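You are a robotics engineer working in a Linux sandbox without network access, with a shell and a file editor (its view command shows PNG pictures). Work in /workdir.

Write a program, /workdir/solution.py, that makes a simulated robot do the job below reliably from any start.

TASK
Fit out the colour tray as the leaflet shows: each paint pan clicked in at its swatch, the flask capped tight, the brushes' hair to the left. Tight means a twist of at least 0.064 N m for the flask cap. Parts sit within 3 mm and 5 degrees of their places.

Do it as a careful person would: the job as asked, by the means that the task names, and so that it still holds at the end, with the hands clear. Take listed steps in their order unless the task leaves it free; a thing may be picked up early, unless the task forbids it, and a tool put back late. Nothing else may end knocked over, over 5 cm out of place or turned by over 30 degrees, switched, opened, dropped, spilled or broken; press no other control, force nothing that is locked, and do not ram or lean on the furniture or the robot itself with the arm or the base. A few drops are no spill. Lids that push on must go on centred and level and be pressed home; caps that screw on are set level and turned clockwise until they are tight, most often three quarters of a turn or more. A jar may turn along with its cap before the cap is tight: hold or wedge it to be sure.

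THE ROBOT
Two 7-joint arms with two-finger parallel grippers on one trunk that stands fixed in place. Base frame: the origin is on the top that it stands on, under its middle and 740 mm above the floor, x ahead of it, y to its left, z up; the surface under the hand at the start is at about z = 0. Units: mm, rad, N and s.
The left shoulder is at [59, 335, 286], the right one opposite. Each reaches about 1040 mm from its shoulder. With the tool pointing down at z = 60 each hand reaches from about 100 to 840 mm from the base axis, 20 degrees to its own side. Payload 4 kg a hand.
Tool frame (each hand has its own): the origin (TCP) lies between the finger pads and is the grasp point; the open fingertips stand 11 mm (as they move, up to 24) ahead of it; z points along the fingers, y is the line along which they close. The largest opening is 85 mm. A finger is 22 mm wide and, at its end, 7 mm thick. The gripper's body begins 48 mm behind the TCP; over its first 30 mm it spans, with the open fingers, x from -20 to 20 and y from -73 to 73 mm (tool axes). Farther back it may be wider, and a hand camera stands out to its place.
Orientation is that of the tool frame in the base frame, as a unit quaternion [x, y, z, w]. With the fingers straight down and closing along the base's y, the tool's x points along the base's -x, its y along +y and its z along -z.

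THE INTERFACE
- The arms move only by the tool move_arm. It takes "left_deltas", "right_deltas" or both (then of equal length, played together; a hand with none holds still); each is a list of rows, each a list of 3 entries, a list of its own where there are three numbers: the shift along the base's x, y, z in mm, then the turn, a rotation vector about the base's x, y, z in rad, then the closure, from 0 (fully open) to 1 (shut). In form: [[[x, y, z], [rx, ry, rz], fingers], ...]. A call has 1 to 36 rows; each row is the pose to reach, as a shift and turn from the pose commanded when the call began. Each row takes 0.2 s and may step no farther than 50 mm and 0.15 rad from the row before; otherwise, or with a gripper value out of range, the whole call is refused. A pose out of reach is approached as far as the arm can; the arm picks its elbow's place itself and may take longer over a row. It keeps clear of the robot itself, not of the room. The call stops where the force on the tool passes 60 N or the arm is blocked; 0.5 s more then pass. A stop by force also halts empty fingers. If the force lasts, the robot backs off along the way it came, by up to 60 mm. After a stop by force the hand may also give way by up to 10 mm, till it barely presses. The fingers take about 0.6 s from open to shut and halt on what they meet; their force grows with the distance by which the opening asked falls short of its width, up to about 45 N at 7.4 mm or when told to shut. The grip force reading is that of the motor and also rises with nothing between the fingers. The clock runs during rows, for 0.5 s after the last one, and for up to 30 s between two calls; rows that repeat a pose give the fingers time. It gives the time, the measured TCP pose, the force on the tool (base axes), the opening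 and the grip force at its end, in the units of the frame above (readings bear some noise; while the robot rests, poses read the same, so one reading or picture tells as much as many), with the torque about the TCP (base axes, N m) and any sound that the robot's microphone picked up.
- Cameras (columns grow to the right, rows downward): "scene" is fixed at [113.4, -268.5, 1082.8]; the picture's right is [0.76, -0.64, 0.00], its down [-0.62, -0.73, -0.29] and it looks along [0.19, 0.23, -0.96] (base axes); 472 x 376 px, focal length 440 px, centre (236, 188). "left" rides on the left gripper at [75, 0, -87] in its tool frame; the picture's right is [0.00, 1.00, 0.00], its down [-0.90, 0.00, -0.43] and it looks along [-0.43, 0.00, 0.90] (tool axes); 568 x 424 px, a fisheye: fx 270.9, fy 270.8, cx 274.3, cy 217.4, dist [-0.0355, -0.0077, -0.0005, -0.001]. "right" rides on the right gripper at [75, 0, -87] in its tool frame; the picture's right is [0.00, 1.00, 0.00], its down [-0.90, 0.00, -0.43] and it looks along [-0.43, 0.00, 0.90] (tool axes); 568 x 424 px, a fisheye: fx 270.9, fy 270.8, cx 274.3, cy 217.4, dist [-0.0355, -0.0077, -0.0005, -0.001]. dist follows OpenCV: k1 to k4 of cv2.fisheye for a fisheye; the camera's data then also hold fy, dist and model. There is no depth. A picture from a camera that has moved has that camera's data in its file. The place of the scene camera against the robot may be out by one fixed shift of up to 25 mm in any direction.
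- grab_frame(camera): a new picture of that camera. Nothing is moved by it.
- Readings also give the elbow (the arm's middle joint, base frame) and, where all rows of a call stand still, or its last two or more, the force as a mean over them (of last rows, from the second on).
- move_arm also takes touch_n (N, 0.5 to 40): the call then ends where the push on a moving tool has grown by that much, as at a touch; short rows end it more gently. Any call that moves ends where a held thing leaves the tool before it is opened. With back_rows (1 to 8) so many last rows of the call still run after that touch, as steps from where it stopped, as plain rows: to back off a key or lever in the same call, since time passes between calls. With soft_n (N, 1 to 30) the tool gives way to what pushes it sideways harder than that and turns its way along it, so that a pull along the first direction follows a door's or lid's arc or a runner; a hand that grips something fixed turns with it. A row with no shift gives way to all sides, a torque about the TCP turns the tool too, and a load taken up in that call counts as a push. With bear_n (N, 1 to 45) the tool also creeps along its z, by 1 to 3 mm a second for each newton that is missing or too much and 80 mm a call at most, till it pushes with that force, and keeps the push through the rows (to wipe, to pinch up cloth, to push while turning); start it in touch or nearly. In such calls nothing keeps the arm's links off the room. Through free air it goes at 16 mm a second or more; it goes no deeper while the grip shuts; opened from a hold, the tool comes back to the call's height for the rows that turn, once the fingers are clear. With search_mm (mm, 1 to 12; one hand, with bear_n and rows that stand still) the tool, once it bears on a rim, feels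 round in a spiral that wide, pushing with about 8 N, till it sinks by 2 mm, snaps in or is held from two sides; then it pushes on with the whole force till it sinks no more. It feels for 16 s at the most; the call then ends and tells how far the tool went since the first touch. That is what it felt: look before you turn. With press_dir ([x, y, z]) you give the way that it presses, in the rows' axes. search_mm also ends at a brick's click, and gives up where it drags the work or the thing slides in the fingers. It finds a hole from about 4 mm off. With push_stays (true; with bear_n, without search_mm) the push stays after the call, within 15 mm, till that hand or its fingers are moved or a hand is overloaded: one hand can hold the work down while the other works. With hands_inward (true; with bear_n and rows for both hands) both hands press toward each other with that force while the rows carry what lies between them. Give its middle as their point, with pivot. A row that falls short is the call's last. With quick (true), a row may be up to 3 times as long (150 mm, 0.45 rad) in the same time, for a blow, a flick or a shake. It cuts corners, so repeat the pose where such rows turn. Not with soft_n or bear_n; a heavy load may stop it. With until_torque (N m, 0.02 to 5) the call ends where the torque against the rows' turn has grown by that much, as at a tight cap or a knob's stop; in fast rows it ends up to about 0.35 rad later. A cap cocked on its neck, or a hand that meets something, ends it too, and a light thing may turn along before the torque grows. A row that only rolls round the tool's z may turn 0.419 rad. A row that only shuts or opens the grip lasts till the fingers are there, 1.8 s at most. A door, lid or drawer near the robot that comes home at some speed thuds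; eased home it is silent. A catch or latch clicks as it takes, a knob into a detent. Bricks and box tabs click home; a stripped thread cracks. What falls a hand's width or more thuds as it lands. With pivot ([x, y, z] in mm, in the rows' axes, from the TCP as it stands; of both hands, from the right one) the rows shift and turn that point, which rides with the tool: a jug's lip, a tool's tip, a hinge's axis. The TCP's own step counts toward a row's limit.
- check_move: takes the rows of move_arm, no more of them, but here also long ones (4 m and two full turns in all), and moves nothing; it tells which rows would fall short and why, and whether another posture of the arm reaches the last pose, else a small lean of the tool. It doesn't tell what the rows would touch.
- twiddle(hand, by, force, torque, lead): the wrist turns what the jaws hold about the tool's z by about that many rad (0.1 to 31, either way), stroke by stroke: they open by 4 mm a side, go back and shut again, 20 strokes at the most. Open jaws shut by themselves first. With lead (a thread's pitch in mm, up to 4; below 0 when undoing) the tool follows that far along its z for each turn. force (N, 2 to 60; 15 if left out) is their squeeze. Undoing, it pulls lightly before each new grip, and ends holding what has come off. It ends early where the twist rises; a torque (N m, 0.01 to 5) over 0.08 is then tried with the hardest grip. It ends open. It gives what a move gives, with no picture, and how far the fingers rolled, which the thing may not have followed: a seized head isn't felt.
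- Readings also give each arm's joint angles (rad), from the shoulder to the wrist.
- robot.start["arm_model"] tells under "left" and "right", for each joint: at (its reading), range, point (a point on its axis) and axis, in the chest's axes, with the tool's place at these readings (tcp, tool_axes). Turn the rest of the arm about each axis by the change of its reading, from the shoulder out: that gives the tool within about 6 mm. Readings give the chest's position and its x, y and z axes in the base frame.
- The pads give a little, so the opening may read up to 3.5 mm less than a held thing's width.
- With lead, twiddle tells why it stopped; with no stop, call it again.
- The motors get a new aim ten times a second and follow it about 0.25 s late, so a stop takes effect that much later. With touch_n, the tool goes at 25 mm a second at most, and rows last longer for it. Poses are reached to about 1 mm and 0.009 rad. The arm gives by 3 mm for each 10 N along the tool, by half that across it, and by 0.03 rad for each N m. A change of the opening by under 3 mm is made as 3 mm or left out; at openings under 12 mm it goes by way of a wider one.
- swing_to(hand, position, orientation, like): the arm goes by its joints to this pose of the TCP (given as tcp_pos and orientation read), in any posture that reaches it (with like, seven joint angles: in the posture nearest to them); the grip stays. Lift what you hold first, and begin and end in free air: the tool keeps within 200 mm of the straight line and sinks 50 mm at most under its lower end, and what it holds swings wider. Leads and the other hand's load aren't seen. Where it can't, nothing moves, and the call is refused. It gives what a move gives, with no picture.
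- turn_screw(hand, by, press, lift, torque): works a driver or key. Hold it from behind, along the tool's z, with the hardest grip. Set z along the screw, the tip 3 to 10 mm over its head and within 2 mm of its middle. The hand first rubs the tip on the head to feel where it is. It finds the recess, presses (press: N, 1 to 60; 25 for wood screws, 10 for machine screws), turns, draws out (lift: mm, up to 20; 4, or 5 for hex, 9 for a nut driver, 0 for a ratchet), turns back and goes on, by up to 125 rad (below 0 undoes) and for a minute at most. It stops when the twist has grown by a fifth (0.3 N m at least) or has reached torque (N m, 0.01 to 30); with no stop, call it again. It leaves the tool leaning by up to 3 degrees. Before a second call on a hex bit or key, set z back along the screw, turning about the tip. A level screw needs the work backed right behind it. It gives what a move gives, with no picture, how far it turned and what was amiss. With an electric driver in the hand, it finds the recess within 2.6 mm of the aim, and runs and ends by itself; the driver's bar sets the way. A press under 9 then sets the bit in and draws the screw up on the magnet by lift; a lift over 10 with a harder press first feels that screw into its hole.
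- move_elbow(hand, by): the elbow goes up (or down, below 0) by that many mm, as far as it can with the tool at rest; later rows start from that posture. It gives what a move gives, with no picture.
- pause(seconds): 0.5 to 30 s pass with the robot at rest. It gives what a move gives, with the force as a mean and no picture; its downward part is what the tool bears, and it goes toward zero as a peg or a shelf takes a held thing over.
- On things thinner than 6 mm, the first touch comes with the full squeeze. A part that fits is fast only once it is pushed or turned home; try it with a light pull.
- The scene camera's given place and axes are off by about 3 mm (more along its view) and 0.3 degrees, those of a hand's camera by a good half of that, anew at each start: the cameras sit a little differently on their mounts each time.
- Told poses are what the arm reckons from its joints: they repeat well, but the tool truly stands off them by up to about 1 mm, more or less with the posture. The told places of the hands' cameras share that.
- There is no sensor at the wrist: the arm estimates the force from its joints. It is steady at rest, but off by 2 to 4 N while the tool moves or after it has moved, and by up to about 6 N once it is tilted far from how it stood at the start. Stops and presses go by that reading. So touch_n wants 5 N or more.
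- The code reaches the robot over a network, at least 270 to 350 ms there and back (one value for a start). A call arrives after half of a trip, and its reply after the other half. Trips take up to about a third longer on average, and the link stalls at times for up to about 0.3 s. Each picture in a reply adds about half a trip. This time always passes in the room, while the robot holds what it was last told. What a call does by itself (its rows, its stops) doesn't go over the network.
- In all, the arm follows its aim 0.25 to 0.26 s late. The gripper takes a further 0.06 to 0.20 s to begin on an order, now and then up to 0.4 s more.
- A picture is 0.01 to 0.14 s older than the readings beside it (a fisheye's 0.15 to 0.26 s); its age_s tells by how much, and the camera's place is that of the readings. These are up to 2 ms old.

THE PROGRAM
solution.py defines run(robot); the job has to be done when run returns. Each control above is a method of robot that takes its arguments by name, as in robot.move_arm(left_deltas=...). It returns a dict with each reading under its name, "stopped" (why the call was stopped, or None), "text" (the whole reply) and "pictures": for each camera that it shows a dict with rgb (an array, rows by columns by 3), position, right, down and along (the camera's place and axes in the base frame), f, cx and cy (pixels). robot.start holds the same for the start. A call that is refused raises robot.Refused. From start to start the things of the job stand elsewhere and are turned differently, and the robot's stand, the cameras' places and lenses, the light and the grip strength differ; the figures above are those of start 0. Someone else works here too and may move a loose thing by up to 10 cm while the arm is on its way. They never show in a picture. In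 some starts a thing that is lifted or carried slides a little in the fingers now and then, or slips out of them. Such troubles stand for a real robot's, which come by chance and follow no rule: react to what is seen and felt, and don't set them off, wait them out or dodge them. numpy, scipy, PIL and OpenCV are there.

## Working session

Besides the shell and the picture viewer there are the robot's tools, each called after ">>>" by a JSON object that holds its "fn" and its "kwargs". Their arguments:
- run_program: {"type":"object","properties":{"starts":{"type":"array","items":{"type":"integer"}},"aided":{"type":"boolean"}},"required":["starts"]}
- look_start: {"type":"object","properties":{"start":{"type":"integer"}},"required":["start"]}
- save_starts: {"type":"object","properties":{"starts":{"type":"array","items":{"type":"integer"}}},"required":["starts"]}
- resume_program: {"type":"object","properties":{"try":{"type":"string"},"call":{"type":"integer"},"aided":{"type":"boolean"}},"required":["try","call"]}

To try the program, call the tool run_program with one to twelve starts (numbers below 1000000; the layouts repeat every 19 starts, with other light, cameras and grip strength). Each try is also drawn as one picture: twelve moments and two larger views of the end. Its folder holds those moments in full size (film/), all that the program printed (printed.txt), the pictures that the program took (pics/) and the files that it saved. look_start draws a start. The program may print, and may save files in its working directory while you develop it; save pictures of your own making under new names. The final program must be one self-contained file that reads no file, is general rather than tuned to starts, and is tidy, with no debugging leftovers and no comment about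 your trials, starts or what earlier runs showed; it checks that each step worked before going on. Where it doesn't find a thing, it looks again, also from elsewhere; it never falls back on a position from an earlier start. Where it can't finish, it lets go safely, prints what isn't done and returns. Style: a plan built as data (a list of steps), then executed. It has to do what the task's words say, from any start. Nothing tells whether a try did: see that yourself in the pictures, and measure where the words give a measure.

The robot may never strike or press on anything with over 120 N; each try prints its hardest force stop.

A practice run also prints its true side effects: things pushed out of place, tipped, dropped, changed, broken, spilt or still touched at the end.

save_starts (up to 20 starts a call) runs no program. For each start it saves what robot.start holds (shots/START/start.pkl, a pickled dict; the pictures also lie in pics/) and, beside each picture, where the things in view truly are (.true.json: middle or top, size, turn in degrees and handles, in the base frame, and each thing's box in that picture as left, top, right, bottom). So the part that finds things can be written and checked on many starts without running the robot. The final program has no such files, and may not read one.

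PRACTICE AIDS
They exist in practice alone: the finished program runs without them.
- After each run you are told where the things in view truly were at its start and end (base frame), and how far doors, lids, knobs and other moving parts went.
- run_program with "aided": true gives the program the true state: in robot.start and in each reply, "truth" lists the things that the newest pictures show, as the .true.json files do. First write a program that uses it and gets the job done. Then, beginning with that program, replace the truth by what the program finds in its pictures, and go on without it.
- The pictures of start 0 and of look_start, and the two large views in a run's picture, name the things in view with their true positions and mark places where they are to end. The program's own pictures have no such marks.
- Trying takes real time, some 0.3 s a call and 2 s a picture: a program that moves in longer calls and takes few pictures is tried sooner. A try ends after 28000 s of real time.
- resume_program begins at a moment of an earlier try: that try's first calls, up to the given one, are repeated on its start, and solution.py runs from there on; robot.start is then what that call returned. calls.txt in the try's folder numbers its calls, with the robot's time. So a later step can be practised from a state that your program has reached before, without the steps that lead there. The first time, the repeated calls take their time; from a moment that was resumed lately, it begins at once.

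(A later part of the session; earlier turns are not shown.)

```bash
cd /workdir && wc -l src/* && cat src/a_head.py src/e_arm.py
```

```text
   71 src/a_head.py
  156 src/b_model.py
  125 src/c_view.py
  249 src/d_find.py
  234 src/e_arm.py
  275 src/f_bench.py
  587 src/g_job.py
 1697 total
"""Fits out the colour tray: pans, eraser, tile, cups, flask, cap and brushes, in the leaflet's order.

Units are mm, rad, N and s. The tray's own axes are X to the leaflet's right and Y to its back.
"""
import contextlib
import functools
import itertools
import math
import re
from dataclasses import dataclass, field, replace

import cv2
import numpy as np
from scipy.optimize import linear_sum_assignment
from scipy.spatial.transform import Rotation as Rot

DEG = math.pi / 180
UP = np.array([0.0, 0.0, 1.0])


def unit(angle):
    return np.array([math.cos(angle), math.sin(angle), 0.0])


def about_z(angle):
    return Rot.from_rotvec(angle * UP)


def wrap(angle, period=2 * math.pi):
    return (angle + period / 2) % period - period / 2


def heading(vector):
    return math.atan2(vector[1], vector[0])


def apart(a, b):
    """Distance as seen from above."""
    return math.hypot(a[0] - b[0], a[1] - b[1])


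@dataclass
class Pose:
    place: np.ndarray
    turn: Rot

    @staticmethod
    def flat(x, y, z, yaw):
        return Pose(np.array([x, y, z], float), about_z(yaw))

    @property
    def yaw(self):
        return heading(self.turn.apply([1.0, 0, 0]))

    def at(self, points):
        return self.place + self.turn.apply(np.array(points, float))

    def inverse(self):
        return Pose(-self.turn.inv().apply(self.place), self.turn.inv())

    def __mul__(self, other):
        return Pose(self.at(other.place), self.turn * other.turn)

    def moved(self, shift=(0, 0, 0), spin=(0, 0, 0)):
        return Pose(self.place + np.array(shift, float), Rot.from_rotvec(spin) * self.turn)


def raised(pose, height):
    return pose.moved(max(0.0, height - pose.place[2]) * UP)


# ---------------------------------------------------------------- the arms

DOWN = Rot.from_quat([0, 1, 0, 0])
UPPER_ARM, FOREARM, HAND = 420.8, 314.3, 309.5    # the last from the wrist to the TCP
LEAST_SPAN, MOST_SPAN = 238.0, 690.0              # from the shoulder to the wrist
OPEN = 85.0
CAMERA = (75, 0, -87)                             # in the tool's axes
NO_LOAD = np.zeros((0, 4))


class Mishap(Exception):
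    """Something didn't go as it should; the message tells what."""


def tool_turn(yaw, lean):
    """Fingers down, closing across the yaw and leaning about that line (below 0: toward the camera)."""
    return about_z(yaw) * DOWN * Rot.from_rotvec([0, lean, 0])


def yaw_and_lean(turn):
    yaw = heading(turn.apply([0, 1.0, 0])) - math.pi / 2
    return yaw, math.asin(-turn.apply(UP) @ unit(yaw))


def fingertips(opening):
    """How far the fingertips stand ahead of the TCP."""
    return math.sqrt(57 ** 2 - (opening / 2 - 6) ** 2) - 33.1


def hand_balls(pose, opening):
    """The fingers, knuckles, camera and wrist as rows of middle and radius."""
    tip, inner = fingertips(opening), opening / 2
    finger = [(x, inner + 3.5, tip - 3.5, 3.5) for x in (-7.5, 0, 7.5)]
    finger += [(x, inner + 6, tip - 18, 6) for x in (-5, 5)]
    finger += [(0, inner + 13, tip - 40, 13), (0, inner / 2 + 32, -58, 20)]
    body = [(75, 0, -100, 28), (45, 0, -120, 28), (0, 0, -100, 42)] + [(0, 0, z, 48) for z in (-160, -230, -HAND)]
    balls = np.array([(x, side * y, z, r) for x, y, z, r in finger for side in (-1, 1)] + body, float)
    return np.column_stack([pose.at(balls[:, :3]), balls[:, 3]])


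def steps_along(path, stride=48):
    """Poses along a path (a function of 0 to 1), no farther apart than a row may step."""
    count = 1
    while True:
        poses = [path(k / count) for k in range(count + 1)]
        excess = max(max(np.linalg.norm(a.place - b.place) / stride, (a.turn * b.turn.inv()).magnitude() / 0.145)
                     for a, b in itertools.pairwise(poses))
        if excess <= 1:
            return poses[1:]
        count = math.ceil(count * excess)


def line(start, goal):
    spin = (goal.turn * start.turn.inv()).as_rotvec()
    return steps_along(lambda t: start.moved(t * (goal.place - start.place), t * spin))


class Arm:
    def __init__(self, robot, side):
        self.robot, self.side = robot, side
        self.outward = 1 if side == 'left' else -1
        self.shoulder = np.array([60.0, 330.0 * self.outward, 286.0])
        self.reply = robot.start
        self.opening = OPEN          # as last asked for
        self.mount = np.zeros(6)     # how the camera sits against its told place
        self.clicked = False         # whether the last thing heard was a part snapping in
        self.load = NO_LOAD          # what it holds, as balls in the tool's axes

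    def reading(self, name):
        return np.array(self.reply[f'{self.side}_{name}'], float)

    @property
    def pose(self):
        return Pose(self.reading('tcp_pos'), Rot.from_quat(self.reading('orientation')))

    @property
    def width(self):
        return float(self.reading('gripper_width'))

    def look(self):
        return View(self.robot.grab_frame(camera=self.side)['pictures'][self.side], self.width, self.mount)

    def station(self, bearing, radius, height, roll, lean):
        """A pose given in degrees and mm about the shoulder, mirrored for the two arms."""
        bearing = -self.outward * bearing * DEG
        return Pose(self.shoulder * [1, 1, 0] + radius * unit(bearing) + height * UP,
                    tool_turn(bearing + self.outward * roll * DEG, lean * DEG))

    def wrist(self, pose):
        return pose.at([0, 0, -HAND]) - self.shoulder

    def polar(self, pose, roll_near=math.pi):
        """The wrist's radius and bearing from the shoulder, and the tool's height, roll from that bearing and lean."""
        wrist, (yaw, lean) = self.wrist(pose), yaw_and_lean(pose.turn)
        roll = roll_near + wrap(yaw - heading(wrist) - roll_near)
        return np.array([math.hypot(*wrist[:2]), heading(wrist), pose.place[2], roll, lean])

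    def from_polar(self, polar):
        radius, bearing, height, roll, lean = polar
        rise, turn = height + HAND * math.cos(lean) - self.shoulder[2], tool_turn(bearing + roll, lean)
        radius = max(radius, math.sqrt(max(0.0, LEAST_SPAN ** 2 - rise ** 2)))
        return Pose(self.shoulder + radius * unit(bearing) + rise * UP + turn.apply(HAND * UP), turn)

    def reaches(self, pose):
        """The last joint can't roll the camera through the side that faces the shoulder."""
        _, bearing, _, roll, _ = self.polar(pose)
        span = np.linalg.norm(self.wrist(pose))
        return LEAST_SPAN < span < MOST_SPAN and abs(roll - math.pi) < 163 * DEG and abs(bearing) < 160 * DEG

    def elbow(self, wrist):
        """Where the elbow stands when it is up; both from the shoulder."""
        span = min(np.linalg.norm(wrist), UPPER_ARM + FOREARM - 1)
        bend = math.acos((UPPER_ARM ** 2 + span ** 2 - FOREARM ** 2) / (2 * UPPER_ARM * span))
        rise = math.atan2(wrist[2], math.hypot(*wrist[:2])) + bend
        return UPPER_ARM * (math.cos(rise) * unit(heading(wrist)) + math.sin(rise) * UP)

    def skew(self, pose):
        """How far the forearm must roll for the tool to lean sideways. The arm tends to swing its elbow instead."""
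        wrist, ahead = self.wrist(pose), pose.turn.apply(UP)
        side = unit(heading(wrist) + math.pi / 2)
        return math.atan2(ahead @ side, ahead @ np.cross(side, wrist - self.elbow(wrist)) / FOREARM)

    def other_balls(self, pose):
        """The load, and the forearm, which is thicker toward the elbow, whose place is less sure."""
        wrist = self.wrist(pose)
        forearm = self.elbow(wrist) - wrist
        load = [(*pose.at(ball[:3]), ball[3]) for ball in self.load]
        return np.array(load + [(*(self.shoulder + wrist + t * forearm), 48 + 25 * t) for t in (0.25, 0.5, 0.75, 1)])

    def ends(self, goal, height):
        """The polar places at that height over the tool and over the goal."""
        rolled = math.pi - self.outward * self.reading('joint angles')[6]
        return self.polar(raised(self.pose, height), rolled), self.polar(raised(goal, height))

    def detours(self, a, b):
        """Rows of polar places by which to go round something on the way from a to b."""
        radii = (a[0], b[0], max(240, min(a[0], b[0]) - 90), 240)
        bearings = (a[1], b[1], (a[1] + b[1]) / 2, -self.outward * 55 * DEG)
        rows = []
        for level, attitude in itertools.product((max(a[2], b[2]), max(a[2], b[2]) + 110), (a[3:], b[3:])):
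            rows += [((radius, bearing, level, *attitude),) for radius in radii for bearing in bearings]
            rows += [((radius, a[1], level, *attitude), (radius, b[1], level, *end[3:]))
                     for radius in radii[2:] for end in (a, b)]
        return [tuple(map(np.array, row)) for row in dict.fromkeys(rows) if self.reaches(self.from_polar(row[0]))]

    def route(self, goal, height, vias=()):
        """Straight up to the height, round the shoulder by way of those polar places, and straight down."""
        start, (a, b) = self.pose, self.ends(goal, height)
        stride = 30 if len(self.load) else 48
        poses = [raised(start, height)] * 2 if height > start.place[2] + 5 else []
        for p, q in itertools.pairwise([a, *vias, b]):
            poses += steps_along(lambda t: self.from_polar(p + t * (q - p)), stride)
        return poses + [raised(goal, height), goal, goal] if height > goal.place[2] + 5 else poses + [goal]

    def rows(self, poses):
        """The poses as the robot takes them; a turn of over half a circle keeps its way round."""
        here, spin, rows = self.pose, np.zeros(3), []
        for pose in poses:
            short = (pose.turn * here.turn.inv()).as_rotvec()
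            long = short * (1 - 2 * math.pi / (np.linalg.norm(short) + 1e-9))
            spin = min(short, long, key=lambda way: np.linalg.norm(way - spin))
            rows.append([list(pose.place - here.place), list(spin), 1 - self.opening / OPEN])
        return {f'{self.side}_deltas': rows}

    def can_follow(self, poses):
        poses = poses[::-1][::math.ceil(len(poses) / 36)][::-1]
        return 'fall short' not in self.robot.check_move(**self.rows(poses))['text']

    def move(self, poses, opening=None, **options):
        """Runs straight from pose to pose; returns why it was stopped, or None."""
        self.opening = self.opening if opening is None else opening
        poses = [pose for leg in itertools.pairwise([self.pose, *poses]) for pose in line(*leg)]
        for first in range(0, len(poses), 36):
            try:
                self.reply = self.robot.move_arm(**self.rows(poses[first:first + 36]), **options)
            except self.robot.Refused as refusal:
                raise Mishap(f'a move was refused: {refusal}') from None
            for sound in re.findall(r'\b(snap|pop)\b', self.reply['text']):
                self.clicked = sound == 'snap'
            if self.reply['stopped']:
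                break
        return self.reply['stopped']

    def rise(self, by):
        self.move([self.pose.moved(by * UP)])

    def let_go(self):
        here, self.load = self.pose, NO_LOAD
        self.move([here, here.moved(35 * UP)], min(OPEN, self.width + 11))

    def grip(self, opening):
        self.move([self.pose], opening)

    def travel(self, route, opening=None):
        """Runs through the poses; in stages, with an eye on the elbow, where the way is long or the skew changes."""
        def stage_of(k):
            return k // 24, int((self.skew(route[k]) - skew) / (18 * DEG))

        skew = self.skew(self.pose)
        for number, (_, stage) in enumerate(itertools.groupby(range(len(route)), stage_of)):
            if number:
                self.mind_elbow(inward=150, outward=40)
            if self.move([route[k] for k in stage], opening):
                break
        return self.reply['stopped']

    def follow(self, route, opening=None):
        """The same, but it raises a Mishap unless it arrives."""
        stopped = self.travel(route, opening)
        if stopped and 'left the tool' in stopped:
            raise Mishap('it slipped out of the fingers')
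        miss = route[-1].inverse() * self.pose
        if stopped or np.linalg.norm(miss.place) > 6 or miss.turn.magnitude() > 0.06:
            raise Mishap(f'the {self.side} hand did not arrive')

    @property
    def twisted(self):
        """Whether the upper arm has spun half round, as it may when it passes the upright."""
        return abs(self.reading('joint angles')[2]) > 95 * DEG

    def swing_to(self, pose):
        """Goes by the joints, into the posture in which the arm waits."""
        like = [0, 0.05, 0, 1.1, 0, 2.0, float(self.reading('joint angles')[6])]
        with contextlib.suppress(self.robot.Refused):
            self.reply = self.robot.swing_to(hand=self.side, position=list(pose.place),
                                             orientation=list(pose.turn.as_quat()), like=like)

    def mind_elbow(self, inward=230, outward=90):
        """Brings the elbow back up if it has drifted to one side."""
        aside = (self.reading('elbow') - self.shoulder) @ unit(heading(self.wrist(self.pose)) + math.pi / 2)
        if not -inward < aside * self.outward < outward:
            self.reply = self.robot.move_elbow(hand=self.side, by=150)
```

```bash
cd /workdir && cat src/f_bench.py
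```

```text
# ---------------------------------------------------------------- what is known of the table

@dataclass
class Block:
    """An upright box or cylinder that the hands keep clear of."""
    pose: Pose
    size: tuple
    height: float

    def gaps(self, balls):
        points = self.pose.inverse().at(balls[:, :3])
        across = np.hypot(points[:, :1], points[:, 1:2]) if len(self.size) == 1 else np.abs(points[:, :2])
        beyond = np.column_stack([across, np.abs(points[:, 2] - self.height / 2)]) - np.append(self.size, self.height) / 2
        return np.linalg.norm(np.maximum(beyond, 0), axis=1) + np.minimum(beyond.max(1), 0) - balls[:, 3]


def least_gaps(blocks, balls):
    return np.min([block.gaps(balls) for block in blocks], axis=0)


def with_radius(points, radius):
    return np.column_stack([points, np.broadcast_to(radius, len(points))])


def heights(blocks, points, radius):
    """For each point, the top of the tallest block within the radius, as seen from above."""
    return np.max([(block.gaps(with_radius(points * [1, 1, 0] + block.pose.place[2] * UP, radius)) < 0)
                   * (block.pose.place[2] + block.height) for block in blocks], axis=0)


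def tallest(blocks, poses, radius):
    return heights(blocks, np.array([pose.place for pose in poses]), radius).max()


def blocks_of(sightings):
    return [Block(one.pose, one.kind.size, one.kind.top) for one in sightings]


ROBOT = [Block(Pose.flat(0, 0, 0, 0), (104,), 110), Block(Pose.flat(0, 0, 0, 0), (28,), 1100),
         Block(Pose.flat(0, 0, 90, 0), (150, 56), 22),
         Block(Pose.flat(60, 330, 0, 0), (100,), 340), Block(Pose.flat(60, -330, 0, 0), (100,), 340)]


PARKING = (310, 520)    # radius and height at which a hand waits, straight ahead of its shoulder


def parked(outward):
    """The room that an arm takes up while it waits."""
    return [Block(Pose.flat(60 + PARKING[0], 330 * outward, PARKING[1] - 20, 0), (160,), 400),
            Block(Pose.flat(90, 330 * outward, 280, 0), (180,), 500)]


class Chart:
    """Where the table is bare, and where leaflets, walls or other large things stand."""
    STEP, CORNER = 5.0, np.array([-400.0, -900.0])

    def __init__(self, views, blocks):
        """The blocks are the things of the job; their places count as bare."""
        cells = self.CORNER + self.STEP * np.moveaxis(np.indices((260, 360)), 0, 2)
        points, votes = np.dstack([cells, np.zeros(cells.shape[:2])]), 0
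        for view in views:
            pixels, distance = view.pixels(points), np.linalg.norm(points - view.place, axis=2)
            colours = view.sample(pixels) / view.grey
            light, spread = colours.max(2), np.ptp(colours, axis=2)
            tests = np.array([(spread < np.where(light < 0.85, 0.21, 0.13) * light) & (light > 0.3) & (light < 1.3),
                              spread > 0.33 * light])
            votes = votes + (2 * tests - 1) * view.shows(pixels) * (distance < 750) / distance ** 2
        grey, coloured = votes > 0
        known = least_gaps(blocks + ROBOT, with_radius(points.reshape(-1, 3) + 12 * UP, 14)).reshape(grey.shape) < 0
        _, labels = cv2.connectedComponents(self.wide_parts(grey | known, 25).astype(np.uint8), connectivity=4)
        bare = ~self.wide_parts(labels != np.bincount(labels[known]).argmax(), 15)
        behind = cells[:, 0, 0] < 0
        free = bare | (self.distances(self.wide_parts(~bare, 130)) < -30)
        free[behind] |= free[behind.sum()]
        solid = self.wide_parts(coloured & ~bare & (cells[..., 0] > 60), 15)
        self.to_doubt, self.to_clutter, self.to_tall = map(self.distances, (bare, ~solid, free))

    def wide_parts(self, mask, width):
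        disc = cv2.getStructuringElement(cv2.MORPH_ELLIPSE, (int(width / self.STEP) | 1,) * 2)
        return cv2.morphologyEx(mask.astype(np.uint8), cv2.MORPH_OPEN, disc) > 0

    def distances(self, mask):
        """To the edge of the mask; below 0 outside it."""
        inner, outer = (cv2.distanceTransform(side.astype(np.uint8), cv2.DIST_L2, 5) for side in (mask, ~mask))
        return self.STEP * (inner - outer)

    def read(self, grid, points):
        cells = np.clip(np.rint((points[:, :2] - self.CORNER) / self.STEP).astype(int), 0, np.array(grid.shape) - 1)
        return grid[cells[:, 0], cells[:, 1]]

    def room(self, points):
        """How far the bare table reaches round each point."""
        return self.read(self.to_doubt, points)

    def gaps(self, balls):
        """To the tall things, of which those ahead lean back, and to clutter, which is taken to be a hand high."""
        back = np.clip(0.55 * balls[:, 2:3], 0, 150) * unit(0)
        tall = np.maximum(self.read(self.to_tall, balls), self.read(self.to_tall, balls[:, :3] - back))
        clutter = np.maximum(self.read(self.to_clutter, balls), balls[:, 2] - 105)
        return tall - balls[:, 3] + np.maximum(0, balls[:, 2] - 380), clutter - balls[:, 3]


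class Bench:
    def __init__(self):
        self.tray, self.chart, self.plan, self.sightings = None, None, [], []

    @property
    def filled(self):
        return [step.well for step in self.plan if step.done]

    def home(self, step):
        return self.tray * Pose.flat(*step.well, step.level, 0)

    def follow_tray(self, view):
        """Updates the tray's pose from a picture; tells whether it was seen."""
        fit = refit_tray(view, self.tray, self.filled) if self.tray else None
        if fit is None or fit.share < 0.75:
            fit = clearest((fit, find_tray(view, self.filled)))
        if fit is None or fit.share < 0.6:
            return False
        self.tray = Pose.flat(*fit.pose.place[:2], 0, fit.pose.yaw)
        return True

    def read_swatches(self, views):
        """The paints in the order of the pans' wells."""
        palette, costs = np.array([tint_of(*colour) for colour in PAINTS.values()]), 0.05 * (1 - np.eye(12))
        for cost, swatch in zip(costs, SWATCHES):
            points = self.tray.at(patch(PLATE, (14, 4), swatch))
            colours = [np.median(view.colours(points), 0) / view.grey for view in views if view.covers(points)]
            if colours:
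                cost += ((palette - tint_of(*hsv(np.median(colours, 0)))) ** 2).sum(1)
        return [list(PAINTS)[k] for k in linear_sum_assignment(costs)[1]]

    def off_limits(self, place):
        on_tray = (np.abs(self.tray.inverse().at(place)[:2]) < np.array(TRAY) / 2).all()
        return on_tray or not -100 < place[0] < 680

    def take_in(self, views):
        """Adds the loose things that these pictures show, and lets the pictures vote on all known ones."""
        kinds = {step.kind for step in self.plan if not step.done} - {BRUSH}
        found = [one for view in views for one in find_parts(view, kinds, self.off_limits)]
        found += [one for view in views for one in find_brushes(view) if not self.off_limits(one.pose.place)]
        for one in sorted(found, key=lambda one: one.distance):
            twin = next((other for other in self.sightings if one.repeats(other)), None)
            if twin:
                twin.score = max(twin.score, one.score)
            else:
                self.sightings.append(one)
        for one, view in itertools.product(self.sightings, views):
            one.put_to_vote(view)

    def likeliest_fallen(self, step, views, place):
        """The step's part as pictures from several sides show it near a place, however it lies, or None."""
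        def known(points):
            taken = (self.chart.read(self.chart.to_clutter, points) < 0) | (self.chart.read(self.chart.to_tall, points) < -20)
            return np.maximum(heights(blocks, points, 2), 100 * taken)

        def merit(one):
            like_a_well = any(apart(one.pose.place, self.tray.at([*well, 0])) < 5 for well in WELLS)
            return one.score - 0.25 * like_a_well - (0 if one.kind.turned else step.off_colour(one))

        blocks = self.tray_blocks() + ROBOT + blocks_of(one for other, one in self.things().items() if other is not step)
        for view in views:
            table = view.colours(self.tray.at(outline(0, np.add(TRAY, 60), spacing=10)[:, :3]))
            view.grey = np.median(table, 0) + 1 if len(table) > 20 else view.grey
        found = find_fallen(views, place, step.kinds, known)
        return max((one for one in found if merit(one) > 0.5), key=merit, default=None)

    def ways_of_resting(self, step, views, pose):
        """Good sightings of the step's part as it may rest on the table near this pose."""
        if step.kind is BRUSH:
            found = [sight(view, BRUSH, pose, (12, 12, 3)) for view in views[:2]]
        else:
            found = [sight_any_way(view, kind, pose.place) for kind in step.kinds for view in views[:2]]
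        found = list(filter(None, found))
        for one, view in itertools.product(found, views):
            one.put_to_vote(view)
        found += [one for one in self.sightings if one.kind is step.kind and apart(one.pose.place, pose.place) < 5]
        return [one for one in found if one.quality > 0.68]

    def take_in_fallen(self, step, views, place):
        """Adds the step's part: as one that rests on the table in some way if it does, or else roughly."""
        fallen = self.likeliest_fallen(step, views, place)
        if fallen is None:
            return
        fallen.votes = [1.0] * 4
        best = fallen.boxed()
        if best.pose.place[2] < 6 and not self.off_limits(best.pose.place):
            pose = Pose.flat(*best.pose.place[:2], 0, best.pose.yaw)
            level = fallen.pose.place[2] < 4 and fallen.pose.turn.apply(UP)[2] > 0.99
            best = max(self.ways_of_resting(step, views, pose), default=replace(fallen, pose=pose) if level else best,
                       key=lambda one: one.quality + 0.15 * (one.kind is step.kind))
        if step.colour and best.kind is not step.kind:
            best.tint = tint_of(*step.colour)
        self.sightings = [one for one in self.sightings if apart(one.pose.place, best.pose.place) > 15] + [best]

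    def draw_chart(self, views):
        self.chart = Chart(views, self.tray_blocks() + blocks_of(one for one in self.things().values() if one.support > 1))

    def forget(self, thing):
        self.sightings = [one for one in self.sightings if not one.overlaps(thing)]

    def spots(self):
        """The sightings in groups that lie at one place, so that only one of each group can be true."""
        groups = []
        for one in sorted(self.sightings, key=lambda one: -one.quality):
            group = next((group for group in groups if one.overlaps(group[0])), None)
            if group:
                group.append(one)
            elif one.quality > 0.4:
                groups.append([one])
        return groups

    def things(self):
        """For the steps still to do, the sightings that suit them best, all taken together."""
        steps, spots = [step for step in self.plan if not step.done], self.spots()
        choices = [[max(spot, key=step.likeness) for spot in spots] for step in steps]
        worth = np.full((len(steps), len(spots) + len(steps)), 0.5)
        for row, step, choice in zip(worth, steps, choices):
            row[:len(spots)] = [step.likeness(one) for one in choice]
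        return {steps[i]: choices[i][j] for i, j in zip(*linear_sum_assignment(-worth)) if j < len(spots)}

    def tray_blocks(self):
        blocks = [Block(self.tray, TRAY, PLATE)]
        blocks += [Block(self.tray * Pose.flat(x, -64, 0, 0), (8, 50), RAIL_TOP) for x in RAILS]
        return blocks + [Block(self.home(step), step.kind.size, step.kind.top) for step in self.plan if step.done]

    def blocks(self, but=None):
        loose = [spot[0] for spot in self.spots() if spot[0].quality > 0.55 and not (but and spot[0].overlaps(but))]
        return self.tray_blocks() + blocks_of(loose)

    def risk(self, arm, pose, hand):
        """How near the arm comes to the robot itself and to the room; the hand's balls are in the base frame."""
        balls = np.vstack([hand, arm.other_balls(pose)])
        to_robot = least_gaps(ROBOT + parked(-arm.outward), balls).min()
        to_tall, to_clutter = (gaps.min() for gaps in self.chart.gaps(balls)) if self.chart else (99, 99)
        return (0.1 * max(0, 30 - to_robot) + 2 * max(0, -to_robot) + 0.2 * max(0, 10 - to_clutter)
                + 0.015 * max(0, 60 - to_tall) + 0.05 * max(0, 25 - to_tall) + 0.4 * max(0, -to_tall)
                + 0.08 * max(0, abs(arm.skew(pose)) / DEG - 35))

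    def awkwardness(self, arm, pose, opening, blocks):
        """How ill a tool pose suits the arm and the room round it; infinite where it can't be taken."""
        if not arm.reaches(pose):
            return math.inf
        hand, span = hand_balls(pose, opening), np.linalg.norm(arm.wrist(pose))
        near = [block for block in blocks if apart(block.pose.place, pose.place) < 160 + max(block.size) / 2]
        to_things = least_gaps(near, hand).min() if near else 99
        cost = (self.risk(arm, pose, hand) + 0.4 * max(0, 4 - to_things) + (8 - 3 * to_things) * (to_things < 0)
                + 0.02 * max(0, span - 560) + 0.2 * max(0, 255 - span))
        return cost if cost < 35 else math.inf

    def safe_route(self, arm, goal, height, opening, then=()):
        """The poses of a way to the goal that keeps clear and that the arm can follow, or None."""
        def risks_by(vias):
            """The risks at even steps along the way."""
            polars = [first]
            for a, b in itertools.pairwise([first, *vias, last]):
                polars += list(np.linspace(a, b, int(np.abs((b - a) * [1, a[0], 1, 100, HAND]).max() / 45) + 2)[1:])
            return [self.risk(arm, pose, hand_balls(pose, opening)) for pose in map(arm.from_polar, polars)]

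        def cost(vias):
            risks = risks_by(vias)
            return max(risks) + 0.25 * sum(risks) + 0.09 * len(risks) + 0.3 * len(vias)

        def ways():
            risks = risks_by(())
            if sum(risks) < 2 * (risks[0] + risks[-1]) + 1 and max(risks) < max(risks[0], risks[-1]) + 0.5:
                yield ()
            yield from sorted([(), *arm.detours(first, last)], key=cost)[:4]

        first, last = arm.ends(goal, height)
        routes = (arm.route(goal, height, vias) for vias in ways())
        return next((route for route in routes if arm.can_follow([*route, *then])), None)
```

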